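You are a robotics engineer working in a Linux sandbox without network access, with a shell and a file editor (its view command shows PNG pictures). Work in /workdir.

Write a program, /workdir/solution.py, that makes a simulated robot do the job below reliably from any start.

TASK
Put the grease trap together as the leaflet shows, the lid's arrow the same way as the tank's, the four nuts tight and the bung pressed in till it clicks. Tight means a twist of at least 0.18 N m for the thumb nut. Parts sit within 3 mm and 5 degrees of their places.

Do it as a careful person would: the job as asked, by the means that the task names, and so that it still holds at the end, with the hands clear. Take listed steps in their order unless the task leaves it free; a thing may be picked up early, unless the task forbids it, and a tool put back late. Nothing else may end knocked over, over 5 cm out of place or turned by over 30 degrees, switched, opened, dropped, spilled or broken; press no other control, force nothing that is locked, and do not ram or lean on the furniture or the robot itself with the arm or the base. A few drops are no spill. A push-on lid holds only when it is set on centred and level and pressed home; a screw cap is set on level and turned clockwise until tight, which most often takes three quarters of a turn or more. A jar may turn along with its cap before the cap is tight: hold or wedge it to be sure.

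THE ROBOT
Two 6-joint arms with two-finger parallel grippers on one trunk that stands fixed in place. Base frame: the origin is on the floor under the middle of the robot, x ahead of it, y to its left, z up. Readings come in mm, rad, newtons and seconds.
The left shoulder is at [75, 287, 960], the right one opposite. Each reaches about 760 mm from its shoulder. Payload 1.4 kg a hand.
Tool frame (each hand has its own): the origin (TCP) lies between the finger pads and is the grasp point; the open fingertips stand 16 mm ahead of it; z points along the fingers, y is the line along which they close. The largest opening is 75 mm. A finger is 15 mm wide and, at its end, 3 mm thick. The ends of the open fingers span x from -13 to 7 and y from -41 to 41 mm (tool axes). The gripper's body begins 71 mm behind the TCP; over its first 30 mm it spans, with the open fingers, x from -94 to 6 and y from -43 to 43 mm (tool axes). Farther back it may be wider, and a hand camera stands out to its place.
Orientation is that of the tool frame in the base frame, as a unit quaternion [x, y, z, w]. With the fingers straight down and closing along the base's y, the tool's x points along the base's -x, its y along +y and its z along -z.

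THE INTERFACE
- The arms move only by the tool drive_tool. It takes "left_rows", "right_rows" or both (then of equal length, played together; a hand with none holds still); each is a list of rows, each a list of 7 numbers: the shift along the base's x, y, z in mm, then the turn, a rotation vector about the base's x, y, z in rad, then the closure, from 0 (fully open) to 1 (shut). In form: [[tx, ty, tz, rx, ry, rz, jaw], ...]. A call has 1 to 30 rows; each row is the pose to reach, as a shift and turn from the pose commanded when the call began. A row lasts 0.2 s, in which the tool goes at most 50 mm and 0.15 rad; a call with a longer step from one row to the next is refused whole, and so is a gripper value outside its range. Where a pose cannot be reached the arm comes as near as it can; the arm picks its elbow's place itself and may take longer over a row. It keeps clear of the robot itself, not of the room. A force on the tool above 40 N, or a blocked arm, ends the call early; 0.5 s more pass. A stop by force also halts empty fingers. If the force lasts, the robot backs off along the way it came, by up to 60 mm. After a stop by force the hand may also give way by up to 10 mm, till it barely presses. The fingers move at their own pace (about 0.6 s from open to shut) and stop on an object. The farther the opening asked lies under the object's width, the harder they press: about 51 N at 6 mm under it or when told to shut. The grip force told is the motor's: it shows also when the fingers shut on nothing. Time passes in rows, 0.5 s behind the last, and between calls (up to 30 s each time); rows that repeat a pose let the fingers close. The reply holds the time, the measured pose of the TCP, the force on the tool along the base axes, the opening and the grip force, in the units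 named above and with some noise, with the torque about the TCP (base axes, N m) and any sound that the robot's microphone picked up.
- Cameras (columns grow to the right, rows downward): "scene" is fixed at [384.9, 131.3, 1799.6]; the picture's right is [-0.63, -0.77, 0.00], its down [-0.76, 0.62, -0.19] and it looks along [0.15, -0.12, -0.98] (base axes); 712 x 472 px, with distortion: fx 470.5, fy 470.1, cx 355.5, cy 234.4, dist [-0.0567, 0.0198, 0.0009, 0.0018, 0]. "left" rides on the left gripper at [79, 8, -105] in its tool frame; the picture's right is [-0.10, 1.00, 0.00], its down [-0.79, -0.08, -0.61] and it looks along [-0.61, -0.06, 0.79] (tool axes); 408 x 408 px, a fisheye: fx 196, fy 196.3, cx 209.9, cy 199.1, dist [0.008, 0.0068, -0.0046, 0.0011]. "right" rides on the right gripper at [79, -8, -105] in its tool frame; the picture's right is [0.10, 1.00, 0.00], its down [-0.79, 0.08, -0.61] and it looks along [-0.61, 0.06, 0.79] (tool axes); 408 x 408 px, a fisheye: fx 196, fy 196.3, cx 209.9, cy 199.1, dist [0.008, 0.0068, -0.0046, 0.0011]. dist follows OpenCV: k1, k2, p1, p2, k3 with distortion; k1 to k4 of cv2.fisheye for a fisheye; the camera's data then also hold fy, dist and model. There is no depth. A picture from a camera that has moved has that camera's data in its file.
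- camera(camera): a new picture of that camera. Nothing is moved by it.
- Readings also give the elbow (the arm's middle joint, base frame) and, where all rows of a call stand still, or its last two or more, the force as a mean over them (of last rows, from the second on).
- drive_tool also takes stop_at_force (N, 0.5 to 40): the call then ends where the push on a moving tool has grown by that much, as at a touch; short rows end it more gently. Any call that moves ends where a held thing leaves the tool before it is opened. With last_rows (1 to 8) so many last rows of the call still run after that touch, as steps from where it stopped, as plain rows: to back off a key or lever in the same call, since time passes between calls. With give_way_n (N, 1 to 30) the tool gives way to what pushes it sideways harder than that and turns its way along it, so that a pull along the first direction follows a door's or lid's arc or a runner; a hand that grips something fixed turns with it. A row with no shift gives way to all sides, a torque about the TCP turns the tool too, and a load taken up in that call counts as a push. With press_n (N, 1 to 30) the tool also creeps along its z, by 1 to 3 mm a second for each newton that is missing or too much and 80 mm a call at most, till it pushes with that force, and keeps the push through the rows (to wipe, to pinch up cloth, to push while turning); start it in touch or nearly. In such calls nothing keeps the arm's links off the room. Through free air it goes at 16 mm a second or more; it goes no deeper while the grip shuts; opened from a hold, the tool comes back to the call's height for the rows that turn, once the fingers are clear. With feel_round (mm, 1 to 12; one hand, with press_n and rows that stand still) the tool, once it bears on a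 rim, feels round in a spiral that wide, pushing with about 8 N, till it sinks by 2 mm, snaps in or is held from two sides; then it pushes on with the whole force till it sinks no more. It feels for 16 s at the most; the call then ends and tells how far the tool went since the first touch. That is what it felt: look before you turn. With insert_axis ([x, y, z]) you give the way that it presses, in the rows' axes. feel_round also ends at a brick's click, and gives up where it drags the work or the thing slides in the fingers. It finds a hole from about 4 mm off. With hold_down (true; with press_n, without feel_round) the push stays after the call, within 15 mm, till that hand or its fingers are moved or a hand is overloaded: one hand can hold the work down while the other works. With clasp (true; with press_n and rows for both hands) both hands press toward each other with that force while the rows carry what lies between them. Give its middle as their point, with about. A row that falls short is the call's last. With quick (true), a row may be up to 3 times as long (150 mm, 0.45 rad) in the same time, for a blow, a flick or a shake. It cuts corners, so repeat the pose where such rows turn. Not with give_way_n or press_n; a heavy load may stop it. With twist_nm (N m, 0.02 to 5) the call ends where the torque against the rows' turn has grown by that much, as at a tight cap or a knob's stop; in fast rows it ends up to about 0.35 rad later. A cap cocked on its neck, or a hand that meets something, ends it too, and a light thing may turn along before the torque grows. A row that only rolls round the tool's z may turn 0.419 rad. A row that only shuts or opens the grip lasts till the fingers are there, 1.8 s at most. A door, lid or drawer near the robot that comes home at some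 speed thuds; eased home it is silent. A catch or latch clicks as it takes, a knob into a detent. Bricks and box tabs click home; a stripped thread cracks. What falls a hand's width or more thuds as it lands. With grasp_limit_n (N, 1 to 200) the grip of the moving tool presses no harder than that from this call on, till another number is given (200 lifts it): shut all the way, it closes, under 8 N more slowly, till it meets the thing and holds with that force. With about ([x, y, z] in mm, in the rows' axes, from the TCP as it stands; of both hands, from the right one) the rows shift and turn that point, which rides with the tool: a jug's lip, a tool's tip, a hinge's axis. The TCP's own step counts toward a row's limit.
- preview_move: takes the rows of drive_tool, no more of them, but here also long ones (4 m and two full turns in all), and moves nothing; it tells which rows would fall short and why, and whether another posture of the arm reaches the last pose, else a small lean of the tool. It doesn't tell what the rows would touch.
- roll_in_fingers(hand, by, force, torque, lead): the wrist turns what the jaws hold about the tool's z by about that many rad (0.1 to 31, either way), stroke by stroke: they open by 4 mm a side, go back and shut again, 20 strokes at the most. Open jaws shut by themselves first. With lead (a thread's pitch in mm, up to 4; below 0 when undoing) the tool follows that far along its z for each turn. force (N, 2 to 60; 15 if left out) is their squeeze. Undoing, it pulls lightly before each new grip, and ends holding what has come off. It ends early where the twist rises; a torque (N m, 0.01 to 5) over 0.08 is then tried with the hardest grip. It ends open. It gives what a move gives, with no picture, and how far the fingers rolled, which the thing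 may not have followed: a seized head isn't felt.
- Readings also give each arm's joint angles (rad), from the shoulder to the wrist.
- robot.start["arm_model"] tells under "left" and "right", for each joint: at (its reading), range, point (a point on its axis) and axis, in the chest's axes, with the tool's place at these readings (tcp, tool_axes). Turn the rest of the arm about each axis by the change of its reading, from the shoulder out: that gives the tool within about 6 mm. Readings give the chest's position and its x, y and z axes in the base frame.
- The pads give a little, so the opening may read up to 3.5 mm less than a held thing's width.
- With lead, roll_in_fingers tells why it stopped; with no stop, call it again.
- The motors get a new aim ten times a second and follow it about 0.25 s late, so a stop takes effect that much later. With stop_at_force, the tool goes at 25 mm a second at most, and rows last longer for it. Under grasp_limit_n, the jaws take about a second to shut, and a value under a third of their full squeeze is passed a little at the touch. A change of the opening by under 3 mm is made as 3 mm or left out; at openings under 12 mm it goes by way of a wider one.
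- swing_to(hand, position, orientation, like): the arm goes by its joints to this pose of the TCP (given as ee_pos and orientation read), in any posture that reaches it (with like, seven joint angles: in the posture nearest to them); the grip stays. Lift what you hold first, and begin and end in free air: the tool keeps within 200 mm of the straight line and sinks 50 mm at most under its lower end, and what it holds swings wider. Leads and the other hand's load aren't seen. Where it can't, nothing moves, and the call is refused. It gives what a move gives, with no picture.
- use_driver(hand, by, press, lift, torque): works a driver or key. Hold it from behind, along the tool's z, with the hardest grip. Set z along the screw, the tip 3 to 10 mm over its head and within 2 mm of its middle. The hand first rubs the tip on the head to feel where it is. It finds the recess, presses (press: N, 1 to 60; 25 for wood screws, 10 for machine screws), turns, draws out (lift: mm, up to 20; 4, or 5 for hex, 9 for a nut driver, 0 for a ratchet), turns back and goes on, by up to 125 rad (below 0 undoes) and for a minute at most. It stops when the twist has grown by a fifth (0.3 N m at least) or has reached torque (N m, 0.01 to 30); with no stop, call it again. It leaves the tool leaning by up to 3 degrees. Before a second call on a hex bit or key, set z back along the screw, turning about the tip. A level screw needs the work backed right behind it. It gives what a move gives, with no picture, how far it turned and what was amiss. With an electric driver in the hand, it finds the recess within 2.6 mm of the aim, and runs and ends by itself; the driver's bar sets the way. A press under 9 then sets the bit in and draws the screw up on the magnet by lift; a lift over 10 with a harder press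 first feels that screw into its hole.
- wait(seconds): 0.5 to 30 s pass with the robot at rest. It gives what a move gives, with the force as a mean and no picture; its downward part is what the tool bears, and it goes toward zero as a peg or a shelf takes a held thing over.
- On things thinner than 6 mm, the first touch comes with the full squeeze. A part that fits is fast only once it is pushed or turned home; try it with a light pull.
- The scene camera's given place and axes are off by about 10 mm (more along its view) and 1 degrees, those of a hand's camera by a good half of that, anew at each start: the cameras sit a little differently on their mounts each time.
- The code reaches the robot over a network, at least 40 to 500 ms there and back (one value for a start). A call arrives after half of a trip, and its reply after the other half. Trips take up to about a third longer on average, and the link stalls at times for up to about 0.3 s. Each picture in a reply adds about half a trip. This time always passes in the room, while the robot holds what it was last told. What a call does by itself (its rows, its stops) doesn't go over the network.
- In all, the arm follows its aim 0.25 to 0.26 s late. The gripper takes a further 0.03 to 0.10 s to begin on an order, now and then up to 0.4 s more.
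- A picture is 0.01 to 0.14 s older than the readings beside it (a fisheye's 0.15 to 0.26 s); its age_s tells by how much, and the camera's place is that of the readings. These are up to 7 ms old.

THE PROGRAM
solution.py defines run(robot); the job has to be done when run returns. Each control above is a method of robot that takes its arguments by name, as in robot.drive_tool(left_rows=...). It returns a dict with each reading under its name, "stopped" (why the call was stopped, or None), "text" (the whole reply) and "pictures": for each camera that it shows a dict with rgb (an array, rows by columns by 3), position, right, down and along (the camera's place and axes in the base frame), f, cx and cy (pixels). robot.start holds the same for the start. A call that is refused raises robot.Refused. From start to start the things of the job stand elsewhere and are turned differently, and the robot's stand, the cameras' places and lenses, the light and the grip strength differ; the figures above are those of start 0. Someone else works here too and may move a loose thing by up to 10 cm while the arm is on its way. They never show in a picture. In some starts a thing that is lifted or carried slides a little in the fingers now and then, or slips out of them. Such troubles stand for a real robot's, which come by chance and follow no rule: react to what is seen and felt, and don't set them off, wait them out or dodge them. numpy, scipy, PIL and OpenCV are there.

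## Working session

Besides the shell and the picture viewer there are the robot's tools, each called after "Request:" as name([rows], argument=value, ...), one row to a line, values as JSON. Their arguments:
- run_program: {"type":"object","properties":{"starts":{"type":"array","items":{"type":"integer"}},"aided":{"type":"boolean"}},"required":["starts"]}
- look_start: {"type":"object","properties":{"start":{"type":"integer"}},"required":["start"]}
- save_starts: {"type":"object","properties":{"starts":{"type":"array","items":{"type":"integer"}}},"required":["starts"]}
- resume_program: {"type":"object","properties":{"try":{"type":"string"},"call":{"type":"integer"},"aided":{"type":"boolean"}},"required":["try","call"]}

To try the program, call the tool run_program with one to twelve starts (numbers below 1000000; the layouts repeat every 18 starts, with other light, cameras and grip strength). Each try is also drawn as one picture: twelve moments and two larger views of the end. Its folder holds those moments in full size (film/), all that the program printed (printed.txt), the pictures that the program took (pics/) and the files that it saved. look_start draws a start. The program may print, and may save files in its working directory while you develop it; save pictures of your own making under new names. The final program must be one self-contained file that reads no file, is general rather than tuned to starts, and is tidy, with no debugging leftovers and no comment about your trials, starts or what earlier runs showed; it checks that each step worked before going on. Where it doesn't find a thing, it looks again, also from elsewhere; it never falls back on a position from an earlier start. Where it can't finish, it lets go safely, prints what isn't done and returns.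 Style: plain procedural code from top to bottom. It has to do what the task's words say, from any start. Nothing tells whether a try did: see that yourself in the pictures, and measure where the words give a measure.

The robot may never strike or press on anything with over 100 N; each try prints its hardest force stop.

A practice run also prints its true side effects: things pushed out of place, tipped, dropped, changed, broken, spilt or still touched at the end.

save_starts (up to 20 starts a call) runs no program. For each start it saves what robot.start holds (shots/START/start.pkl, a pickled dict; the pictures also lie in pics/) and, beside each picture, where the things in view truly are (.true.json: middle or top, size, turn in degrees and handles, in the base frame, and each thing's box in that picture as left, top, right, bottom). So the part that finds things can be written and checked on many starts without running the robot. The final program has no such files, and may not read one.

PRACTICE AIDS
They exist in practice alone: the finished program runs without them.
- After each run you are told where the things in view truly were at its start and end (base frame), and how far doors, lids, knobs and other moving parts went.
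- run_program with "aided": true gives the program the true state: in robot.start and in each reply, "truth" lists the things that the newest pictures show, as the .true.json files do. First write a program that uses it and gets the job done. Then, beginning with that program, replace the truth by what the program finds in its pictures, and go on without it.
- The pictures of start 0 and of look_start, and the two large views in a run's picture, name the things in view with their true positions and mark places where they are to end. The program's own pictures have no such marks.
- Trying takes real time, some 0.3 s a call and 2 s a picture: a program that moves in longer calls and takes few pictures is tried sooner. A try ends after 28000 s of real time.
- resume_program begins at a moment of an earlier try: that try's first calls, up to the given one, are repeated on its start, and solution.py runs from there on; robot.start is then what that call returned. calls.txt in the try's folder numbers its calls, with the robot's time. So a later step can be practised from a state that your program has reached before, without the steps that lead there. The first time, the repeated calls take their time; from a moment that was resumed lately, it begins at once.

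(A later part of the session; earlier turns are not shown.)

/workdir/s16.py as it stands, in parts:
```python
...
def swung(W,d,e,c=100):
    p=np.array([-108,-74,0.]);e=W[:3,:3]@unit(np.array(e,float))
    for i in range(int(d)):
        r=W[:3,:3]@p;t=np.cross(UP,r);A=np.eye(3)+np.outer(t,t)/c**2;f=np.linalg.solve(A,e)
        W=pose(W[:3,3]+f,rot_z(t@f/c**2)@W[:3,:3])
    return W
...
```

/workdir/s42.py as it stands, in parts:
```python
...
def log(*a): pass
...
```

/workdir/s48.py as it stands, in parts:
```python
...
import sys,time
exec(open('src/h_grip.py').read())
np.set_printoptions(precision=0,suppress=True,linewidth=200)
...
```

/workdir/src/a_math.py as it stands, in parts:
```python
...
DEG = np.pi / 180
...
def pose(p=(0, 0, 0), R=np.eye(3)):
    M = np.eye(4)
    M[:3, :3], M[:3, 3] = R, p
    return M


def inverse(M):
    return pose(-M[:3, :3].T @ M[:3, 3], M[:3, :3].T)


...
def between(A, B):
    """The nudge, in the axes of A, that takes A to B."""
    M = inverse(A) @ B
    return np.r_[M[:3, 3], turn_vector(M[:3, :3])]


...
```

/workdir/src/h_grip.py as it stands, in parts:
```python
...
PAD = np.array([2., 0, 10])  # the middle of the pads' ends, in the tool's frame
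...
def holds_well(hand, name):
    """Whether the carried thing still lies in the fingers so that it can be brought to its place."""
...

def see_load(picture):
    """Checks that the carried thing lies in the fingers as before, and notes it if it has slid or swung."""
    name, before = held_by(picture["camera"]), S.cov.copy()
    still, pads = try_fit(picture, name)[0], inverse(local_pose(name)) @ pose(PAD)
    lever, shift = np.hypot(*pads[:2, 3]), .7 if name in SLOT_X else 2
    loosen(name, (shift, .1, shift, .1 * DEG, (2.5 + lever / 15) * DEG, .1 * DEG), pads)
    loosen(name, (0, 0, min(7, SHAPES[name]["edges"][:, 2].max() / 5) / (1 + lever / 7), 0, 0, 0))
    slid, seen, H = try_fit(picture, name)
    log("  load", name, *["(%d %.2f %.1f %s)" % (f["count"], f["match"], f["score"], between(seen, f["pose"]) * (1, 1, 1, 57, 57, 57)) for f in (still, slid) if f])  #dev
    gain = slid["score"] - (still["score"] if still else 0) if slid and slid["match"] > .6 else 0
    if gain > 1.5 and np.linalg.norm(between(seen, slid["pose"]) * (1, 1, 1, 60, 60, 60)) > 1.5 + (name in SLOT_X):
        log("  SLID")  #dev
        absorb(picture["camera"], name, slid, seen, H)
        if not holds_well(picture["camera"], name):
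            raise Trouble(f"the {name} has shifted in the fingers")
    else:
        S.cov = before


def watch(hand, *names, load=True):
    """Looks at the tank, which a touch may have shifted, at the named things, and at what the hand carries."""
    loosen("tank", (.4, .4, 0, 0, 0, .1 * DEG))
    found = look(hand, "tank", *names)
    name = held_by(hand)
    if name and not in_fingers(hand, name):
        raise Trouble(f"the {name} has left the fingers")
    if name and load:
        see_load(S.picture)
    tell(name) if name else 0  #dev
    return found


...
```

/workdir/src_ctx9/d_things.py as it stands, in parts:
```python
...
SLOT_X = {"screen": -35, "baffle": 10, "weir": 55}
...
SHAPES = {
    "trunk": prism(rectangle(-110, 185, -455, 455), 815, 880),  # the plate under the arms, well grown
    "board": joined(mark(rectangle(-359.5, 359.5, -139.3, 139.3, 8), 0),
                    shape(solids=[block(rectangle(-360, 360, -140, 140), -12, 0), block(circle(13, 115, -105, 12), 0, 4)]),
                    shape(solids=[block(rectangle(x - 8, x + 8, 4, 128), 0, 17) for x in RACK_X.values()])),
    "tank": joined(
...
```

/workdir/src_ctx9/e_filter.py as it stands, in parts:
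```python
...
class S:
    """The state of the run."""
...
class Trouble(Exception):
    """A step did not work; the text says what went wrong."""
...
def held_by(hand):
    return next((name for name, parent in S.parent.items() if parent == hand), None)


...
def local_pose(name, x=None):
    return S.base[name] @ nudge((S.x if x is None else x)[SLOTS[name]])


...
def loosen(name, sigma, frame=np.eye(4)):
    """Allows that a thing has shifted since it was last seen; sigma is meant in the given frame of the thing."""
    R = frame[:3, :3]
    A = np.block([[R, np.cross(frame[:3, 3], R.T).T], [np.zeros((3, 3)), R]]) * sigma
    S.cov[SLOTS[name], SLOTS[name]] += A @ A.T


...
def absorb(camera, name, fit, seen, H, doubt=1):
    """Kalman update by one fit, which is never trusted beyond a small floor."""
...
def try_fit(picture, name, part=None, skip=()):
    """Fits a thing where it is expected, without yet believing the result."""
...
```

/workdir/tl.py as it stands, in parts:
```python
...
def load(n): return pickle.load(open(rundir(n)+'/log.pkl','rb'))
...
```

```bash
cd /workdir && cat src/d_things.py src/c_vision.py
```

```text
# ---------------------------------------------------------------- the things of the job
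# Each frame has its origin in the middle of the thing's underside; the arrows of tank and lid are +x.

FLANGE_TOP, STUD_TOP, RIB_TOP, TANK_FLOOR, SPIGOT_TOP, LID_THICKNESS = 114, 132, 109, 18, 38, 6
WALL = np.array([109, 64])
STUDS = [(-108, 74), (108, 74), (108, -74), (-108, -74)]
SLOT_X = {"screen": -35, "baffle": 10, "weir": 55}
PLATE_HEIGHT = {"screen": 90, "baffle": 92, "weir": 72}
RACK_X = {"screen": 290, "baffle": 190, "weir": 240}
STRAINER_X, SPIGOT_X, BUNG_HOLE_X, BUNG_PLUG, THREAD_PITCH = -73, 84, 80, 6.2, 1
NUTS = ["nut 1", "nut 2", "nut 3", "nut 4"]
FACING_FRONT = rot_x(90 * DEG)
LID_LABEL = mark(rectangle(-60.2, 60.2, -60.2, -29.9), LID_THICKNESS, YELLOW)

SHAPES = {
    "trunk": prism(rectangle(-110, 185, -455, 455), 815, 880),  # the plate under the arms, well grown
    "board": joined(mark(rectangle(-359.5, 359.5, -139.3, 139.3, 8), 0),
                    shape(solids=[block(rectangle(-360, 360, -140, 140), -12, 0), block(circle(13, 115, -105, 12), 0, 4)]),
                    shape(solids=[block(rectangle(x - 8, x + 8, 4, 128), 0, 17) for x in RACK_X.values()])),
    "tank": joined(
        mark(rectangle(-122, 122, -86, 86, 8), FLANGE_TOP),
        rim(rectangle(-107, 107, -62, 62), TANK_FLOOR, FLANGE_TOP, 15),
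        walls(107, 62, 122, 86, FLANGE_TOP - 3, FLANGE_TOP),
        walls(107, 62, 109.5, 64.5, 14, FLANGE_TOP - 2),
        shape([outline_edges(rectangle(-109.2, 109.2, -64, 64), 13, FLANGE_TOP - 3, top=False)],
              [block(rectangle(-108, 108, -63, 63), 14, TANK_FLOOR)]),
        placed(pose((0, -65.2, 0), FACING_FRONT), mark(rectangle(-60, 60, 58.9, 88.6), 0, YELLOW)),
        placed(pose((0, 0, 84), rot_y(-90 * DEG)), prism(circle(19.8), 109.5, 132)),
        placed(pose((0, 0, 40), rot_y(90 * DEG)), prism(circle(19.3), 109.5, 132.3, DARK)),
        shape(solids=[block(rectangle(x - 5, x + 5, y - 5, y + 5), TANK_FLOOR, RIB_TOP)
                      for x in SLOT_X.values() for y in (-57, 57)]),
        prism(circle(10.3, SPIGOT_X), TANK_FLOOR, SPIGOT_TOP, bottom=False),
        *[prism(circle(2.8, x, y, 16), FLANGE_TOP, STUD_TOP) for x, y in STUDS]),
    "screen": plate(PLATE_HEIGHT["screen"]),
    "baffle": plate(PLATE_HEIGHT["baffle"], BLUE),
    "weir": plate(PLATE_HEIGHT["weir"], YELLOW),
    "strainer": joined(shape([outline_edges(rectangle(-57.6, 57.6, -28.6, 28.6), 0, 78, rim=2.5)]),
                       rim(rectangle(-55.2, 55.2, -26, 26), 0, 78, 2.5),
                       shape(solids=[block(rectangle(-57.6, 57.6, -28.6, 28.6), 0, 78)]),
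                       prism(rectangle(-5.8, 5.8, -25.5, 25.5), 78, 91.5, bottom=False)),
    "pipe": joined(prism(circle(13.9), 0, 80), rim(circle(10.9), 0, 80, 3)),
    "lid": joined(prism(rectangle(-121.8, 121.8, -85.8, 85.8, 8), 0, LID_THICKNESS),
                  prism(rectangle(-38.5, 38.5, -7.3, 7.3), LID_THICKNESS, 31.6),
                  LID_LABEL,
                  rim(circle(11.3, BUNG_HOLE_X), 0, LID_THICKNESS),
                  *[rim(circle(3.5, x, y, 12), 0, LID_THICKNESS) for x, y in STUDS]),
    "bung": joined(prism(circle(9.1), .5, BUNG_PLUG, ORANGE, top=False, upright=False),
                   prism(circle(14.4), BUNG_PLUG, 10.5, ORANGE), prism(circle(8.5), 10.5, 24, bottom=False)),
    **{nut: joined(prism(circle(13.25), 5.5, 18, RED), prism(circle(7.8), 0, 5.5, RED, top=False),
                   mark(circle(3, sides=12), 18, DARK)) for nut in NUTS},
}

# Where the parts board keeps each part.  This only tells where to look first.
BOARD_PLACE = {"tank": pose((0, 42, 0)), "strainer": pose((215, -75, 0)), "pipe": pose((325, -75, 0)),
               "lid": pose((-262, 0, 0), rot_z(90 * DEG)), "bung": pose((115, -105, 1)),
               **{name: pose((x, 66, 0)) for name, x in RACK_X.items()},
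               **{nut: pose((-125 + 60 * k, -105, 0)) for k, nut in enumerate(NUTS)}}
# Free places on the board, to set a part down for a new grip.
SPARE_PLACE = {**BOARD_PLACE, "pipe": pose((275, -75, 0)), "bung": pose((65, -100, 0))}
# The places in the tank's frame, as the leaflet shows them.
GOAL = {"strainer": pose((STRAINER_X, 0, TANK_FLOOR), rot_z(90 * DEG)), "pipe": pose((SPIGOT_X, 0, TANK_FLOOR)),
        "lid": pose((0, 0, FLANGE_TOP)), **{name: pose((x, 0, TANK_FLOOR)) for name, x in SLOT_X.items()}}
WEIGHT = {"screen": 1.1, "baffle": .8, "weir": .8, "strainer": 1., "pipe": .3, "lid": 3., "bung": .1,
          **{nut: .1 for nut in NUTS}}  # newtons


def kit_shape(places):
    return joined(SHAPES["board"], *[placed(M, SHAPES[name]) for name, M in places.items()])


# ---------------------------------------------------------------- the arms

HANDS = ("left", "right")
SIDE = {"left": 1, "right": -1}
JOINT_LOW = np.array([-2.583, -1.535, .035, -1.535, .035, -2.059])
JOINT_HIGH = np.array([3.019, 2.059, 3.054, 1.535, 3.106, 2.059])
STIFFNESS = np.array([80, 80, 80, 10, 10, 10.])  # N m per rad
FRICTION = np.array([5, 15, 14, 9, 8, 8.]) / 1000  # how far a joint trails its command
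JERK = np.array([1.2, 2.5, 3.5, 4, 2.5, 2]) / 1000  # by how much a joint misses a small step
JOINT_SETS = np.array(list(np.ndindex(*[2] * 6)))[1:]
UPPER_ARM, FOREARM, ELBOW_KINK = 264, np.hypot(245, 60), np.arctan2(60, 245)
FLIP = np.diag([-1., 1, -1])
FULL_OPENING = 75
# A finger, from tip to root: z, outer face, and z, x, y of its slanted far edge; y counts from the pad.
FINGER = np.array([(14.8, 3., 14.8, -2.3, -.4), (6.8, 4.2, 6.8, -11.7, -.1), (-1.2, 5.5, -1.2, -19.7, .3),
                   (-13.2, 7.8, -11.2, -27.8, .7), (-25.2, 12.7, -21.2, -35.9, 1.1),
                   (-37.2, 17.5, -31.2, -44.2, 1.5), (-49.2, 22.2, -41.2, -52.9, 2.)])
FINGER_FRONT = 7.4


def shoulder(hand):
    return np.array([60, 300 * SIDE[hand], 960.])


def arm_chain(hand, q):
    """The tool's pose, and a point on and the direction of each joint's axis."""
    s = SIDE[hand]
    R0 = rot_z(-s * q[0])
    R1 = R0 @ rot_y(q[1])
    R2 = R1 @ rot_y(q[2] - np.pi / 2)
    R3 = R2 @ rot_y(q[3] - np.pi / 2)
    R4 = R3 @ rot_x(s * (q[4] - np.pi / 2))
    R5 = R4 @ rot_z(s * q[5])
    points = np.cumsum([shoulder(hand), R0 @ (20, 0, 0), R1 @ (0, 0, UPPER_ARM), R2 @ (245, 0, 60),
                        R3 @ (0, 0, -74), np.zeros(3)], axis=0)
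    axes = np.array([-s * UP, R0[:, 1], R0[:, 1], R0[:, 1], s * R3[:, 0], s * R4[:, 2]])
    return pose(points[5] + R5 @ (-44, 0, -166.3), R5 @ FLIP), points, axes


def arm_jacobian(hand, q, point=None):
    """Shift of a point (the TCP if none) and turn of the tool for each joint's turn, in base axes."""
    tool, points, axes = arm_chain(hand, q)
    return np.hstack([np.cross(axes, (tool[:3, 3] if point is None else point) - points), axes]).T


def arm_joints(hand, tool, least_bend=0.):
    """The joint angles for a tool pose, and how far the arm must stretch (516 at the most)."""
    s = SIDE[hand]
    wrist = apply(tool, (-44, 0, -166.3)) - shoulder(hand)
    bearing = heading(wrist)
    M = rot_z(-bearing) @ tool[:3, :3] @ FLIP
    pitch = np.arctan2(M[0, 2], M[2, 2])
    x, z = np.hypot(wrist[0], wrist[1]) - 20 + 74 * np.sin(pitch), wrist[2] + 74 * np.cos(pitch)
    stretch = np.hypot(x, z)
    cosine = (stretch ** 2 - UPPER_ARM ** 2 - FOREARM ** 2) / (2 * UPPER_ARM * FOREARM)
    bend = np.arccos(np.clip(cosine, -1, np.cos(least_bend)))
    lift = np.arctan2(x, z) - np.arctan2(FOREARM * np.sin(bend), UPPER_ARM + FOREARM * np.cos(bend))
    return np.array([-s * bearing, lift, bend + ELBOW_KINK, pitch + np.pi - lift - bend - ELBOW_KINK,
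                     np.pi / 2 - s * np.arcsin(np.clip(M[1, 2], -1, 1)), s * np.arctan2(M[1, 0], M[1, 1])]), stretch


def own_weight_torque(hand, q):
    tool, points, axes = arm_chain(hand, q)
    middles = np.vstack([points[0], (points[1:4] + points[2:5]) / 2, points[5], apply(tool, (-44, 0, -90))])
    weights = np.array([0, 14.4, 9.8, 4.6, 3.9, 7.8]) / 1000
    levers = np.triu(np.ones((6, 6))) * weights @ middles - points * np.cumsum(weights[::-1])[::-1, None]
    return (np.cross(levers, -UP) * axes).sum(1)


def tool_axes(bearing, tilt):
    """Fingers tilted from straight down toward the bearing, closing level, with the camera behind."""
    return rot_z(bearing) @ rot_y(-tilt) @ FLIP


def finger_outline(opening):
    """The fingers' edges as the hand's camera sees them."""
    edges, front = [], np.array([1., 0, 0])
    for s in (1, -1):
        out = np.array([0, s, 0.])
        outer = np.c_[np.full(7, FINGER_FRONT), s * (opening / 2 + FINGER[:, 1]), FINGER[:, 0]]
        far = np.c_[FINGER[:, 3], s * (opening / 2 + FINGER[:, 4]), FINGER[:, 2]]
        tip = np.array([FINGER_FRONT, far[0, 1], far[0, 2]])
        edges += [edge(a, b, front, out, 9, 9, PRINTED, ANY) for a, b in zip([tip, *outer], outer)]
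        edges += [edge(a, b, -out, -front, 9, 9, PRINTED, ANY) for a, b in zip([tip, *far[:-2]], far)]
    return shape(edges)


def gripper_solids(opening):
    """What hides things from the hand's own camera, a little grown."""
    solids = [block(rectangle(-100, 11, -50, 50), -200, -62), block(rectangle(-100, 11, -62, 62), -75, -56)]
    sections = [(17, 4.5, -4), (-13, 9.5, -32), (-56, 27, -72)]
    for s in (1, -1):
        for pair in zip(sections, sections[1:]):
            solids.append(hull([(x, s * (opening / 2 + y), z) for z, thick, far in pair
                                for x in (far, 9) for y in (-1, thick)]))
    return solids


def arm_solids(hand, q):
    """What an arm hides from the scene camera, well grown."""
    tool, points, _ = arm_chain(hand, q)
    spine = [*points[1:5], apply(tool, (-20, 0, -40)), apply(tool, (70, 0, -120))]
    cube = 55 * (2 * np.array(list(np.ndindex(2, 2, 2))) - 1)
    return [hull(np.vstack([a + cube, b + cube])) for a, b in zip(spine, spine[1:])]


def spread_points(corners, step):
    """Points about `step` apart on all lines between the given corners."""
    corners = np.array(corners, float)
    return np.vstack([np.linspace(a, b, int(np.linalg.norm(b - a) / step) + 2)
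                      for k, a in enumerate(corners) for b in corners[:k]])


def finger_points():
    points = []
    for z in np.r_[16:-47:-3.5, -53:-72:-9]:
        far = np.interp(-z, np.r_[-FINGER[:4, 2], 46], np.r_[FINGER[:4, 3], -92])
        thick = np.interp(-z, -FINGER[:, 0], FINGER[:, 1])
        points += [(x, y, z) for x in np.linspace(far, FINGER_FRONT, 5 + int(-far / 30)) for y in (0, thick)]
    return np.array(points)


def body_points():
    """Points on the gripper's body, its motors, the camera and the camera's rod."""
    ring = circle(1, sides=10)
    camera = [(90 + 16 * np.cos(a), y, -127 + 16 * np.sin(a)) for a in np.arange(4) * 90 * DEG for y in (-20, -7, 7, 20)]
    return np.vstack([spread_points([(x, y, z) for x in (-94, 6) for y in (-43, 43)], 9) for z in (-71, -86, -101)]
                     + [np.c_[ring * r + (-44, 0), np.full(10, z)] for r, z in ((31, -125), (40, -150), (45, -185))]
                     + [camera, np.linspace((-15, 0, -126), (75, 0, -126), 12)])


FINGER_POINTS, BODY_POINTS = finger_points(), body_points()


# ---------------------------------------------------------------- edges in pictures

def camera_pose(picture):
    u, _, v = np.linalg.svd(np.column_stack([picture["right"], picture["down"], picture["along"]]))
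    return pose(picture["position"], u @ v)


def project(picture, X):
    """Pixels of points given in the camera's frame."""
    k = picture["dist"]
    if picture.get("model") == "fisheye":
        r = np.hypot(X[..., 0], X[..., 1]) + 1e-9
        t = np.arctan2(r, X[..., 2])
        s = t * np.polyval([k[3], k[2], k[1], k[0], 1], t * t) / r
        x, y = X[..., 0] * s, X[..., 1] * s
    else:
        a, b = X[..., 0] / X[..., 2], X[..., 1] / X[..., 2]
        r2 = a * a + b * b
        s = np.polyval([k[4], k[1], k[0], 1], r2)
        x = a * s + 2 * k[2] * a * b + k[3] * (r2 + 2 * a * a)
        y = b * s + k[2] * (r2 + 2 * b * b) + 2 * k[3] * a * b
    return np.stack([picture["cx"] + picture["f"] * x, picture["cy"] + picture["fy"] * y], -1)


def hidden(points, solids, margin):
    """Which points (camera frame) lie behind one of the solids, grown by the margin."""
    if not solids or not len(points):
        return np.zeros(len(points), bool)
    planes = np.vstack(solids)
    first = np.cumsum([0] + [len(s) for s in solids[:-1]])
    slope = points @ planes[:, :3].T + 1e-9
    t = (margin - planes[:, 3]) / slope
    enter = np.maximum.reduceat(np.where(slope < 0, t, 0), first, axis=1)
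    leave = np.minimum.reduceat(np.where(slope > 0, t, 1), first, axis=1)
    return (enter < leave).any(1)


def in_picture(picture, X, uv, border=6):
    height, width = picture["rgb"].shape[:2]
    inside = (uv > border).all(-1) & (uv < (width - border, height - border)).all(-1)
    if picture.get("model") == "fisheye":
        return inside & (np.hypot(uv[..., 0] - picture["cx"], uv[..., 1] - picture["cy"]) < 1.09 * picture["f"])
    return inside & (X[..., 2] > 0)


def visible_samples(picture, part, M, blockers, spacing=3.):
    """The samples of a shape at pose M (camera frame) that should show, about `spacing` pixels apart."""
    seen = placed(M, part)
    e = seen["edges"]
    X, kind = e[:, :3], e[:, 15]
    sight, scale = -unit(X), picture["f"] / np.linalg.norm(X, axis=1)
    face1, face2 = (sight * e[:, 6:9]).sum(1), (sight * e[:, 9:12]).sum(1)
    contour = np.where(kind == PRINTED, face1 > .08, face1 * face2 < 0)
    crease = (kind == SHARP) & (np.minimum(face1 * e[:, 12], face2 * e[:, 13]) * scale > 2.5)
    uv = project(picture, X)
    step = (project(picture, X + .1 * e[:, 3:6]) - uv) * 10
    pixels = np.linalg.norm(step, axis=1) * e[:, 14]
    ids = np.flatnonzero((contour | crease) & in_picture(picture, X, uv))
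    ids = ids[np.diff(np.floor(np.cumsum(pixels[ids]) / spacing), prepend=0) > 0]
    ids = ids[~hidden(X[ids], seen["solids"], -.25)]
    ids = ids[~hidden(X[ids], blockers, 0)]
    normal = unit(step[ids]) @ [[0, 1], [-1, 0]]
    outward = np.where(kind[ids, None] == PRINTED, 0, e[ids, 6:9]) + e[ids, 9:12]
    normal *= np.sign(((project(picture, X[ids] + .1 * outward) - uv[ids]) * normal).sum(1) + 1e-12)[:, None]
    jacobian = np.stack([((project(picture, apply(M @ nudge(d), part["edges"][ids, :3])) - uv[ids]) * normal).sum(1)
                         for d in np.eye(6) * 1e-4], 1) * 1e4
    return {"ids": ids, "uv": uv[ids], "normal": normal, "jacobian": jacobian,
            "colour": e[ids, 16:19] * contour[ids, None], "weight": np.where(contour[ids], 1, .6)}


def edge_peaks(picture, samples, reach):
    """Offsets (pixels) and strengths of the edges that cross each sample's normal."""
    if "float" not in picture:
        picture["float"] = picture["rgb"].astype(np.float32)
    r = np.arange(-reach - 3, reach + 3.01, .5)
    normal = samples["normal"][:, None]
    line = samples["uv"][:, None] + r[:, None] * normal
    profile = 0
    for k in (-1.6, -.55, .55, 1.6):
        at = (line + k * normal @ [[0, 1], [-1, 0]]).astype(np.float32)
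        profile = profile + cv2.remap(picture["float"], at, None, cv2.INTER_LINEAR, borderMode=cv2.BORDER_REPLICATE) / 4
    slope = gaussian_filter1d(profile, 1.3, axis=1, order=1) * 2
    signed = np.maximum(-(slope * samples["colour"][:, None]).sum(2), 0)
    e = np.where(samples["colour"].any(1)[:, None], signed, np.linalg.norm(slope, axis=2))
    before, here, after = e[:, 5:-7], e[:, 6:-6], e[:, 7:-5]
    peak = (here > before) & (here >= after)
    offset = r[6:-6] + np.where(peak, .25 * (after - before) / (2 * here - before - after + 1e-6), 0)
    strongest = cv2.dilate(e, np.ones((1, 17), np.uint8))[:, 6:-6]
    strength = peak * here ** 2 / (here ** 2 + 5. ** 2) * np.sqrt(here / (strongest + 1e-6))
    order = np.argsort(-strength, axis=1)[:, :3 + reach // 2]
    return np.take_along_axis(offset, order, 1), np.take_along_axis(strength, order, 1)


def edge_odds(offset, strength, shift, blur, reach):
    """How much likelier than clutter each peak is for a sample that lies `shift` along its normal."""
    clutter = (strength.sum(-1, keepdims=True) + 1) / (2 * reach + 6)
    return strength * np.exp(-.5 * ((offset - shift) / blur) ** 2) / (2.5 * blur * clutter)


def search_edges(picture, samples, mean, cov):
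    """Tries many nudges around the expected one and gives the best few that differ."""
    J = samples["jacobian"]
    spread = np.sqrt(np.quantile(((J @ cov) * J).sum(1), .97))
    reach = int(np.clip(3.5 * spread + 3, 5, 60))
    offset, strength = edge_peaks(picture, samples, reach)
    grid = np.arange(-reach, reach + .01, .5)
    prior, metric, worth = np.linalg.inv(cov), J.T @ J / len(J), min(.3, 60 / len(J))
    tries = mean + np.vstack([np.zeros(6), RANDOM.multivariate_normal(np.zeros(6), 1.5 * cov, 3000)])
    blur = max(spread / 4, 1.2)
    for level in range(12):
        odds = edge_odds(offset[:, None], strength[:, None], grid[None, :, None], blur, reach).sum(2)
        table = np.pad(np.log(.4 + odds) * samples["weight"][:, None], ((0, 0), (1, 1)), constant_values=-.5)
        cells = np.clip(np.rint(2 * (tries @ J.T + reach)).astype(int) + 1, 0, len(grid) + 1)
        score = worth * table[np.arange(len(J)), cells].sum(1) - .5 * (((tries - mean) @ prior) * (tries - mean)).sum(1)
        order, best = np.argsort(-score)[:600], []
        while len(order) and len(best) < 12:
            best.append(tries[order[0]])
            apart = tries[order] - best[-1]
            order = order[((apart @ metric) * apart).sum(1) > (1.2 * blur) ** 2]
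        if blur <= 1.2 and level >= 2:
            break
        local = np.linalg.inv(prior + metric / (.6 * blur) ** 2)
        steps = RANDOM.multivariate_normal(np.zeros(6), local, 120) * np.linspace(0, 1.3, 120)[:, None]
        tries = (np.array(best)[:, None] + steps).reshape(-1, 6)
        blur = max(blur * .75, 1.2)
    return best[:4]


def refine_edges(picture, part, expected, M, prior, blockers):
    """Settles the pose M on the nearest edges; None if too little of the shape shows."""
    for blurs in ((1.6, 1.3, 1.1, 1.), (.9, .8, .7, .7, .7)):
        samples = visible_samples(picture, part, M, blockers)
        J, step = samples["jacobian"], np.zeros(6)
        if len(J) < 8:
            return None
        offset, strength = edge_peaks(picture, samples, 5)
        worth, away = min(.3, 60 / len(J)), between(expected, M)
        for blur in blurs:
            odds = edge_odds(offset, strength, (J @ step)[:, None], blur, 5)
            match = odds.sum(1) / (.4 + odds.sum(1))
            target = (odds * offset).sum(1) / (odds.sum(1) + 1e-9)
            weight = match * samples["weight"] * worth / .5 ** 2
            information = (J.T * weight) @ J
            pull = (J.T * weight) @ target
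            step = np.linalg.solve(information + prior, pull - prior @ away)
        M = M @ nudge(step)
    away = between(expected, M)
    return {"pose": M, "information": information, "pull": pull - information @ step, "count": len(J),
            "match": np.average(match, weights=samples["weight"]), "samples": samples,
            "residual": target - J @ step, "matches": match,
            "score": worth * np.log(.4 + odds.sum(1)) @ samples["weight"] - .5 * away @ prior @ away}


def fit_shape(picture, part, expected, cov, blockers):
    """Finds a shape near its expected pose (camera frame); cov is that of a nudge in its own axes."""
    samples = visible_samples(picture, part, expected, blockers, 4.)
    if len(samples["ids"]) < 8:
        return None
    prior = np.linalg.inv(cov)
    fits = [refine_edges(picture, part, expected, expected @ nudge(v), prior, blockers)
            for v in search_edges(picture, samples, np.zeros(6), cov)]
    return max(filter(None, fits), key=lambda fit: fit["score"], default=None)
```

```bash
cd /workdir && cat src/b_shapes.py src/a_math.py; cat build.py; ls dev; cat s50.py; cat sub.py; cat lq.sh lg.sh
```

```text
# ---------------------------------------------------------------- shapes
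# A shape has edge samples, to be found in pictures, and convex solids, which hide and obstruct.
# Sample columns: point, tangent, normals of both faces, widths of both faces, length, kind, colour.

SHARP, SMOOTH, PRINTED = 0, 1, 2
ANY, RED, ORANGE = (0, 0, 0), (1, -.6, -.4), (.8, 0, -.8)
YELLOW, BLUE, DARK = (.5, .5, -1), (-1, 0, 1), (-.58, -.58, -.58)


def edge(a, b, n1, n2, w1, w2, kind, colour):
    length = np.linalg.norm(b - a)
    count = int(length / 2.03) + 1
    points = a + np.outer((np.arange(count) + .5) / count, b - a)
    rest = np.r_[(b - a) / length, n1, n2, w1, w2, length / count, kind, colour]
    return np.hstack([points, np.tile(rest, (count, 1))])


def rectangle(x0, x1, y0, y1, radius=0):
    corners = []
    for k, (x, y) in enumerate([(x1 - radius, y1 - radius), (x0 + radius, y1 - radius),
                                (x0 + radius, y0 + radius), (x1 - radius, y0 + radius)]):
        for a in (k + np.linspace(0, 1, 6 if radius else 1)) * np.pi / 2:
            corners.append((x + radius * np.cos(a), y + radius * np.sin(a)))
    return np.array(corners)


def circle(radius, x=0, y=0, sides=28):
    a = np.arange(sides) * 2 * np.pi / sides
    return np.c_[x + radius * np.cos(a), y + radius * np.sin(a)]


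def outline_edges(outline, z0, z1, colour=ANY, top=True, bottom=True, upright=True, rim=99):
    """Edges of an upright prism; a clockwise outline is a hole, and z0 == z1 is a printed mark."""
    ring = np.c_[outline, np.zeros(len(outline))]
    along = np.roll(ring, -1, 0) - ring
    size = np.linalg.norm(along, axis=1)
    out = np.cross(unit(along), UP)
    rim = min(rim, np.ptp(outline, axis=0).min())
    parts = []
    for k, a in enumerate(ring):
        b = a + along[k]
        if top:
            kind = PRINTED if z0 == z1 else SHARP
            parts.append(edge(a + z1 * UP, b + z1 * UP, UP, out[k], rim, z1 - z0, kind, colour))
        if bottom and z1 > z0:
            parts.append(edge(a + z0 * UP, b + z0 * UP, -UP, out[k], rim, z1 - z0, SHARP, colour))
        if upright and z1 > z0:
            kind = SMOOTH if out[k] @ out[k - 1] > .8 else SHARP
            parts.append(edge(a + z0 * UP, a + z1 * UP, out[k - 1], out[k], size[k - 1], size[k], kind, colour))
    return np.vstack(parts)


def hull(points):
    planes = ConvexHull(points).equations
    return planes[np.unique(planes.round(4), axis=0, return_index=True)[1]]


def block(outline, z0, z1):
    return hull([(x, y, z) for x, y in outline for z in (z0, z1)])


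def shape(edges=(), solids=()):
    return {"edges": np.vstack([np.zeros((0, 19)), *edges]), "solids": list(solids)}


def prism(outline, z0, z1, colour=ANY, **which):
    return shape([outline_edges(outline, z0, z1, colour, **which)],
                 [block(outline[::2] if len(outline) > 20 else outline, z0, z1)])


def mark(outline, z, colour=ANY):
    return shape([outline_edges(outline, z, z, colour)])


def rim(outline, z0, z1, width=99):
    return shape([outline_edges(outline[::-1], z0, z1, bottom=False, upright=False, rim=width)])


def walls(x0, y0, x1, y1, z0, z1):
    """Four solids that leave the middle, 2 * x0 by 2 * y0, free."""
    return shape(solids=[block(rectangle(*r), z0, z1) for r in
                         [(x0, x1, -y1, y1), (-x1, -x0, -y1, y1), (-x1, x1, y0, y1), (-x1, x1, -y1, -y0)]])


def plate(height, colour=ANY):
    """A thin plate; its corners count several times, as they alone show its height when it is seen edge-on."""
    part = prism(rectangle(-1.5, 1.5, -60.8, 60.8), 0, height, colour)
    edges = part["edges"]
    corners = edges[abs(edges[:, 3]) > .9] * np.r_[0, np.ones(13), 2, np.ones(4)]
    return shape([edges, *[corners] * 3], part["solids"])


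def placed(M, part):
    edges, R = part["edges"].copy(), M[:3, :3]
    edges[:, :12] = (edges[:, :12].reshape(-1, 3) @ R.T).reshape(-1, 12)
    edges[:, :3] += M[:3, 3]
    return shape([edges], [planes @ inverse(M) for planes in part["solids"]])


def joined(*parts):
    return shape([p["edges"] for p in parts], [s for p in parts for s in p["solids"]])

"""Assembles the grease trap: screen, baffle, weir, strainer, pipe, lid, four thumb nuts, bung.

Lengths are in mm, angles in rad, poses are 4 x 4 matrices.  Every thing is found by fitting the
edges of its known shape to the pictures.  One Kalman filter holds the poses of the things and the
errors of the arms and cameras, so each picture also makes the next move more exact.
"""
from itertools import product

import cv2
import numpy as np
from scipy.ndimage import gaussian_filter1d
from scipy.spatial import ConvexHull
from scipy.spatial.transform import Rotation

DEG = np.pi / 180
UP = np.array([0., 0., 1.])
RANDOM = np.random.default_rng(1)


# ---------------------------------------------------------------- poses

def rot_x(a):
    c, s = np.cos(a), np.sin(a)
    return np.array([[1, 0, 0], [0, c, -s], [0, s, c]])


def rot_y(a):
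    c, s = np.cos(a), np.sin(a)
    return np.array([[c, 0, s], [0, 1, 0], [-s, 0, c]])


def rot_z(a):
    c, s = np.cos(a), np.sin(a)
    return np.array([[c, -s, 0], [s, c, 0], [0, 0, 1]])


def pose(p=(0, 0, 0), R=np.eye(3)):
    M = np.eye(4)
    M[:3, :3], M[:3, 3] = R, p
    return M


def inverse(M):
    return pose(-M[:3, :3].T @ M[:3, 3], M[:3, :3].T)


def apply(M, points):
    return np.asarray(points, float) @ M[:3, :3].T + M[:3, 3]


def nudge(v):
    """The pose that shifts by v[:3] and turns by the rotation vector v[3:]."""
    return pose(v[:3], cv2.Rodrigues(np.array(v[3:6], float))[0])


def turn_vector(R):
    return Rotation.from_matrix(R).as_rotvec()


def between(A, B):
    """The nudge, in the axes of A, that takes A to B."""
    M = inverse(A) @ B
    return np.r_[M[:3, 3], turn_vector(M[:3, :3])]


def unit(v):
    return v / (np.linalg.norm(v, axis=-1, keepdims=True) + 1e-12)


def heading(v):
    return np.arctan2(v[1], v[0])

"""build.py final | build.py dev/x.py [run call]"""
import sys,glob,base64,zlib
src=''.join(open(f).read() for f in sorted(glob.glob('/workdir/src/[a-z]_*.py')))
if sys.argv[1]=='final':
    src=''.join(l for l in src.splitlines(True) if not l.rstrip().endswith('#dev'))
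else:
    src+=open('/workdir/dev/wrap.py').read()+open(sys.argv[1]).read()
    if len(sys.argv)>2:
        d=sorted(glob.glob('/workdir/runs/%s*'%sys.argv[2]))[0];print(d)
        src+='\nRESUME=(%d,%r)\n'%(int(sys.argv[3]),base64.b64encode(zlib.compress(open(d+'/ck_%s.pkl'%sys.argv[3],'rb').read())).decode())
    src+='\nrun=_dev_run(run)\n'
open('/workdir/solution.py','w').write(src);compile(src,'s','exec')
b1.py
common.py
full.py
l1.py
l2.py
n1.py
n2.py
n3.py
n4.py
n5.py
n6.py
p1.py
stop.py
t1.py
wrap.py
x1.py
x2.py
from lib import *
import sys
from multiprocessing import Pool
np.set_printoptions(precision=1,suppress=True,linewidth=200)
HH = dict(tank=66, screen=45, baffle=46, weir=36, strainer=46, pipe=40, lid=16, bung=12.5, nut=9)
def job(run):
    L=logof(run);out=[]
    for p in L['pics']:
        if p['cam']=='scene' or not p['truth']: continue
        name=next((n for n,q in p['state']['parent'].items() if q==p['cam']),None)
        if not name or sum(f['name']==name for f in p['fits'])<2: continue
        pic=restore(p);first=[f['name'] for f in p['fits']][0]
        if first=='board': see_kit(pic);see(pic,name)
        else: loosen("tank", (.4, .4, 0, 0, 0, .1 * DEG));see_again(pic,'tank')
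        key=name.split()[0];c=apply(where(name),(0,0,HH[key]))
        T=[t for t in p['truth'] if key in t['name'] and 'leaflet' not in t['name']];K=[t for t in p['truth'] if 'tank' in t['name'] and 'leaflet' not in t['name']]
        if not T or not K: continue
        t=min(T,key=lambda t:np.linalg.norm(np.array(t['centre'])-c));W=pose(K[0]['centre'][:2]+[752],rot_z(K[0]['yaw']*DEG))
        err=apply(inverse(where('tank')),c)-apply(inverse(W),t['centre'])
        before=S.cov.copy();still,seen,_=try_fit(pic,name)
        if not still: continue
        loosen(name,(0,0,min(7, SHAPES[name]["edges"][:, 2].max() / 5),0,0,0));h1=try_fit(pic,name)[0]
        pads=inverse(local_pose(name)) @ pose(PAD);lever, shift = np.hypot(*pads[:2, 3]), .7 if name in SLOT_X else 2
        loosen(name, (shift, .1, shift, .1 * DEG, (2.5 + lever / 15) * DEG, .1 * DEG), pads);h2=try_fit(pic,name)[0]
        if h1 and h2: out.append((run,p['n'],key,err,still['match'],h1['score']-still['score'],between(seen,h1['pose'])[2],h1['match'],h2['score']-still['score'],between(seen,h2['pose'])*(1,1,1,57,57,57),h2['match']))
    return out
if __name__=='__main__':
    R=sum(Pool(2).map(job,sys.argv[1:]),[]);pickle.dump(R,open('s50.pkl','wb'));print(len(R))
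def sub(p,*pairs):
    p='/workdir/src/'+p if '/' not in p else p
    s=open(p).read()
    for a,b in zip(pairs[::2],pairs[1::2]):
        assert a in s,(p,a); s=s.replace(a,b)
    open(p,'w').write(s)
#!/bin/bash
# lq.sh run from to : compact log
./lg.sh $1 $2 $3 "  see\|  load\|^ \|^$\|^<\|^During\|^Trace\|^SystemExit${4:+\\|$4}" | sed 's/ F \[.*open/ open/; s/ lag \[.*//; s/\.00//g' | cut -c1-${W:-150}
#!/bin/bash
# lg.sh run from to [pattern-to-drop]
awk -v a=$2 -v b=$3 '{n=substr($1,2)+0} n>=a && n<=b' $(ls -d /workdir/runs/$1* | sort | head -1)/dev.txt | grep -v "${4:-  see}" | sed 's/np.float64//g; s/array//g; s/  */ /g' | cut -c1-${W:-210}
```

```bash
cd /workdir && cp -r src src_ctx10 && python3 - <<'E'
from sub import sub
s=open('src/h_grip.py').read()
a=s.index('def see_load(picture):');b=s.index('def watch(hand')
s=s[:a]+'''def see_load(picture):
    """Checks that the carried thing lies in the fingers as before, and notes it if it has slid down or swung."""
    hand, before, change = picture["camera"], S.cov.copy(), None
    name = held_by(hand)
    still, pads = try_fit(picture, name)[0], inverse(local_pose(name)) @ pose(PAD)
    lever, shift = np.hypot(*pads[:2, 3]), .7 if name in SLOT_X else 2
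    slide = (0, 0, min(7, SHAPES[name]["edges"][:, 2].max() / 5), 0, 0, 0)
    swing = (shift, .1, shift, .1 * DEG, (2.5 + lever / 15) * DEG, .1 * DEG)
    top = still["score"] if still else 0
    for sigma, frame, doubt in ((slide, np.eye(4), 3), (swing, pads, 10)):
        loosen(name, sigma, frame)
        fit, seen, H = try_fit(picture, name)
        log("  load", name, *["(%d %.2f %.1f %s)" % (f["count"], f["match"], f["score"], between(seen, f["pose"]) * (1, 1, 1, 57, 57, 57)) for f in (still, fit) if f])  #dev
        if fit and fit["match"] > .6 and fit["score"] - doubt > top:
            step = between(seen, fit["pose"])
            if step[2] < -1.5 or sigma is swing and np.linalg.norm(step * (1, 1, 1, 60, 60, 60)) > 2:
                top, change = fit["score"] - doubt, (S.cov.copy(), fit, seen, H)
    S.cov = change[0] if change else before
    if change:
        log("  SLID", between(change[2], change[1]["pose"]) * (1, 1, 1, 57, 57, 57))  #dev
        absorb(hand, name, *change[1:])
        if not holds_well(hand, name):
            raise Trouble(f"the {name} has shifted in the fingers")


'''+s[b:]
open('src/h_grip.py','w').write(s)
E
python3 - <<'E'
import pickle,numpy as np
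np.set_printoptions(precision=1,suppress=True,linewidth=200)
R=pickle.load(open('/workdir/s50.pkl','rb'))
print(len(R))
for r in R:
    run,n,key,err,m,g1,dz,m1,g2,st,m2=r
    h1=g1>3 and dz<-1.5 and m1>.6; h2=g2-10>(g1-3 if h1 else 0) and m2>.6
    if h1 or h2 or abs(err[2])>3.5: print(run[:12],n,key,err,'%.2f g1 %.1f dz %.1f g2 %.1f'%(m,g1,dz,g2),st,'H1' if h1 else '','H2' if h2 else '')
E
```

```text
389
039_start112 23 screen [0.7 2.3 2.3] 0.82 g1 3.3 dz -8.0 g2 4.4 [ 0.2  3.3 -3.4  2.3 -0.   0.3] H1 
039_start112 29 screen [0.7 2.2 1.9] 0.83 g1 4.2 dz -5.3 g2 3.9 [ 0.1 -0.4 -5.1  0.   0.   0.1] H1 
039_start112 92 weir [1.1 2.7 2.4] 0.86 g1 9.2 dz -2.9 g2 9.3 [-0.2  0.3 -3.1 -0.2  0.2  0.2] H1 
039_start113 63 screen [ 0.5 -1.8 11.4] 0.75 g1 6.0 dz -7.6 g2 7.4 [-0.2  2.6 -8.3  1.5  0.   0.2] H1 
039_start113 65 screen [ 0.9 -1.1  4.6] 0.79 g1 0.8 dz -1.3 g2 1.5 [-0.4  3.2 -3.   1.3  0.1  0. ]  
039_start113 70 screen [ 0.4 -1.7  4.5] 0.77 g1 2.4 dz -4.0 g2 3.3 [-0.4  1.4 -4.4  0.4  0.1  0.1]  
039_start113 249 pipe [ 1.5  1.3 10.5] 0.68 g1 12.1 dz -9.5 g2 13.2 [ 0.2  0.5 -9.5  0.   0.1  0.1] H1 
039_start113 564 nut [ 1.2 -1.1  2.7] 0.80 g1 8.5 dz -1.9 g2 8.0 [-0.6  1.8 -2.4  0.7  0.2 -0. ] H1 
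039_start116 140 weir [0.  2.3 3.8] 0.76 g1 1.1 dz 1.8 g2 -3.5 [ 0.8  1.8  1.7  1.6 -0.2 -0.5]  
039_start119 28 screen [ 0.4  0.1 -4.1] 0.78 g1 -0.4 dz -0.7 g2 5.1 [-0.1 -1.7 -1.6 -1.2 -0.  -0. ]  
039_start119 33 screen [ 0.2 -0.1 -5.7] 0.77 g1 1.4 dz 4.6 g2 7.2 [ 0.1  2.   1.7  1.5 -0.1  0. ]  
039_start119 38 screen [-0.1 -0.1 -3.6] 0.80 g1 0.2 dz -1.8 g2 1.9 [-0.1  1.4  0.8  0.8  0.1 -0.1]  
039_start119 52 screen [-0.1  1.  -4. ] 0.75 g1 -0.2 dz -0.0 g2 1.6 [-0.1 -1.3  0.6 -1.   0.1 -0.1]  
039_start119 54 screen [ 0.6  0.9 -4.2] 0.78 g1 0.5 dz 0.2 g2 2.4 [-0.1  3.2  3.1  2.8  0.  -0.1]  
039_start119 57 screen [ 0.2  0.7 -3.5] 0.78 g1 1.3 dz 1.9 g2 1.4 [-0.1  2.8  3.1  1.5  0.1 -0.2]  
039_start119 771 bung [1.4 1.1 3.7] 0.87 g1 0.4 dz 0.3 g2 -0.1 [-0.1  0.2  0.2 -0.1  0.4 -0. ]  
039_start119 776 bung [1.7 0.4 4.5] 0.85 g1 0.3 dz 0.2 g2 0.0 [-0.3  0.2  0.1 -0.1  0.5 -0. ]  
039_start119 779 bung [1.2 0.7 4.3] 0.86 g1 0.1 dz 0.4 g2 0.8 [-0.2  0.1 -0.2  0.1  0.1 -0. ]  
039_start119 781 bung [1.6 0.9 4.2] 0.87 g1 0.1 dz 0.6 g2 0.4 [-0.3  0.1 -0.2  0.   0.1  0. ]  
039_start119 783 bung [1.4 0.7 3.9] 0.86 g1 0.4 dz 0.7 g2 0.3 [-0.1  0.2  0.3  0.   0.3 -0. ]  
039_start119 785 bung [1.3 0.9 4.1] 0.87 g1 0.4 dz 0.6 g2 0.4 [-0.1  0.1  0.4  0.1  0.2 -0. ]  
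039_start119 791 bung [1.4 0.8 4.4] 0.87 g1 0.1 dz 1.0 g2 0.8 [ 0.2  0.5  3.1 -0.9  2.7  0. ]  
039_start119 793 bung [1.4 0.9 4.7] 0.87 g1 0.6 dz 0.1 g2 0.1 [ 0.   0.2  0.5  0.   0.4 -0. ]  
039_start119 800 bung [1.1 0.7 4. ] 0.86 g1 0.2 dz -0.2 g2 0.4 [-0.2  0.1 -0.2  0.   0.2 -0. ]  
039_start119 802 bung [1.4 0.9 4. ] 0.86 g1 0.1 dz 0.5 g2 0.2 [-0.1  0.1  0.5 -0.   0.5 -0. ]  
039_start119 804 bung [1.5 0.9 4.1] 0.87 g1 0.1 dz 0.8 g2 0.4 [-0.1  0.2  0.8 -0.2  0.8 -0. ]  
039_start119 806 bung [1.3 0.9 3.7] 0.86 g1 0.6 dz 0.2 g2 0.7 [-0.2  0.1  0.2 -0.1  0.8 -0. ]  
039_start119 808 bung [1.2 1.  3.9] 0.87 g1 0.0 dz 0.4 g2 0.1 [ 0.   0.2  0.7  0.   0.3 -0. ]  
039_start122 239 lid [ 0.2 -0.5  4.1] 0.85 g1 34.7 dz -3.4 g2 46.5 [ 0.5  0.2 -3.1  0.1 -1.2 -0.1] H1 H2
039_start125 70 screen [0.5 0.9 6.7] 0.79 g1 3.5 dz -6.2 g2 4.0 [-0.4  0.4 -7.1 -0.4  0.3 -0. ] H1 
039_start125 147 weir [0.5 2.3 5.1] 0.76 g1 0.0 dz -0.2 g2 0.3 [-0.5 -1.7 -0.5 -2.   0.3  0.4]  
039_start125 149 weir [0.7 2.7 5.9] 0.76 g1 -0.1 dz -0.2 g2 0.6 [-0.5 -1.7 -0.5 -2.   0.2  0.4]  
039_start125 154 weir [-0.6  2.5  4.6] 0.78 g1 0.5 dz -0.5 g2 0.3 [-0.4 -1.4 -0.9 -1.9  0.2  0.3]  
039_start125 159 weir [-0.   2.4  5.2] 0.77 g1 0.1 dz -0.5 g2 -0.1 [-0.4 -1.4 -0.6 -1.9  0.2  0.2]  
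```

```bash
cd /workdir && grep -h "== \|TROUBLE\|] left \|!!\|in slot" runs/039_start116/dev.txt | cut -c1-170 | head -50; ls runs/039_start116/ | grep ck_ | tr '\n' ' '
```

```text
[0] == done finding the kit t=0 real=4
[0] == done bringing the tank within reach t=0 real=4
[15] == round screen t=30 real=33
[20] == took screen t=36 real=39
[34] in slot [ -0.3 -59.8  64.8  -0.2  60.2  64.8] F [ 0.  -0.2  2.8] T [ 2. 15. 11.] open 2.40 grip 50.30 lag [-3.  10.6  9.3 -2.2 -4.3  1.9]
[40] left True [0.4 0.7 0.1]
[40] == done screen t=71 real=72
[50] == round baffle t=88 real=85
[54] == took baffle t=93 real=90
[70] in slot [  0.9 -58.1  65.3   0.3  61.9  66.1] F [ 1.7 -1.1  0.1] T [-4.  4.  5.] open 2.00 grip 50.10 lag [ -5.1  10.1  11.5   0.1 -12.4  -2.9]
[76] left True [0.2 1.1 0.2]
[76] == done baffle t=129 real=121
[85] == round weir t=144 real=134
[89] == took weir t=150 real=138
[104] in slot [  6.9 -57.4  69.    7.3  62.6  70.5] F [2.5 0.  0.5] T [-1.  8.  2.] open 2.00 grip 50.20 lag [-6.8 14.3 13.8 10.7 -0.4 -6.6]
[104] TROUBLE weir the weir does not enter its slot
[104] == trouble weir t=176 real=160
[121] in slot [  5.7 -53.3  90.5   4.8  66.6  96.8] F [-6.7 -4.2 11. ] T [ 33. -27.  14.] open 2.00 grip 49.70 lag [-13.8  53.6  31.1 -15.8 -34.2   0.9]
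[121] TROUBLE weir the weir does not enter its slot
[121] == trouble weir t=200 real=180
[136] in slot [  7.  -57.1  69.4   7.   62.9  71.7] F [-0.8 -0.6  1.2] T [-1.  4.  7.] open 2.00 grip 50.20 lag [-7.7 18.1  6.9 20.4 -4.7 -8.5]
[136] TROUBLE weir the weir does not enter its slot
[136] == trouble weir t=223 real=201
[187] in slot [  7.3 -52.3  86.1   6.7  67.5  92. ] F [-4.8 -3.9  9. ] T [ 25. -21.  11.] open 2.00 grip 49.80 lag [ -9.8  46.8  20.8   7.6 -21.5  -1.1]
[187] TROUBLE weir the weir does not enter its slot
[187] == trouble weir t=284 real=249
[204] in slot [  7.2 -51.8  86.8   6.7  68.1  92.7] F [-4.6 -4.2  7. ] T [ 22. -16.   7.] open 2.00 grip 50.50 lag [ -7.9  46.9  23.3   5.9 -20.5   1.7]
[204] TROUBLE weir the weir does not enter its slot
[204] == trouble weir t=308 real=271
[224] in slot [  6.7 -49.2  88.9   5.6  70.6  95.6] F [-3.8 -3.4  8.7] T [7. 0. 3.] open 2.00 grip 49.90 lag [ -6.3  46.6  29.4   6.1 -24.2   1.6]
[224] TROUBLE weir the weir does not enter its slot
[224] == trouble weir t=336 real=294
[261] in slot [  6.9 -54.5  71.6   7.3  65.4  74.5] F [0.8 0.  1.5] T [-1.  7.  2.] open 2.00 grip 49.60 lag [-7.1 14.8 18.4 16.7 -9.1  0.8]
[261] TROUBLE weir the weir does not enter its slot
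[261] == trouble weir t=383 real=333
ck_0.pkl ck_104.pkl ck_121.pkl ck_136.pkl ck_15.pkl ck_187.pkl ck_20.pkl ck_204.pkl ck_224.pkl ck_261.pkl ck_40.pkl ck_50.pkl ck_54.pkl ck_76.pkl ck_85.pkl ck_89.pkl 
```

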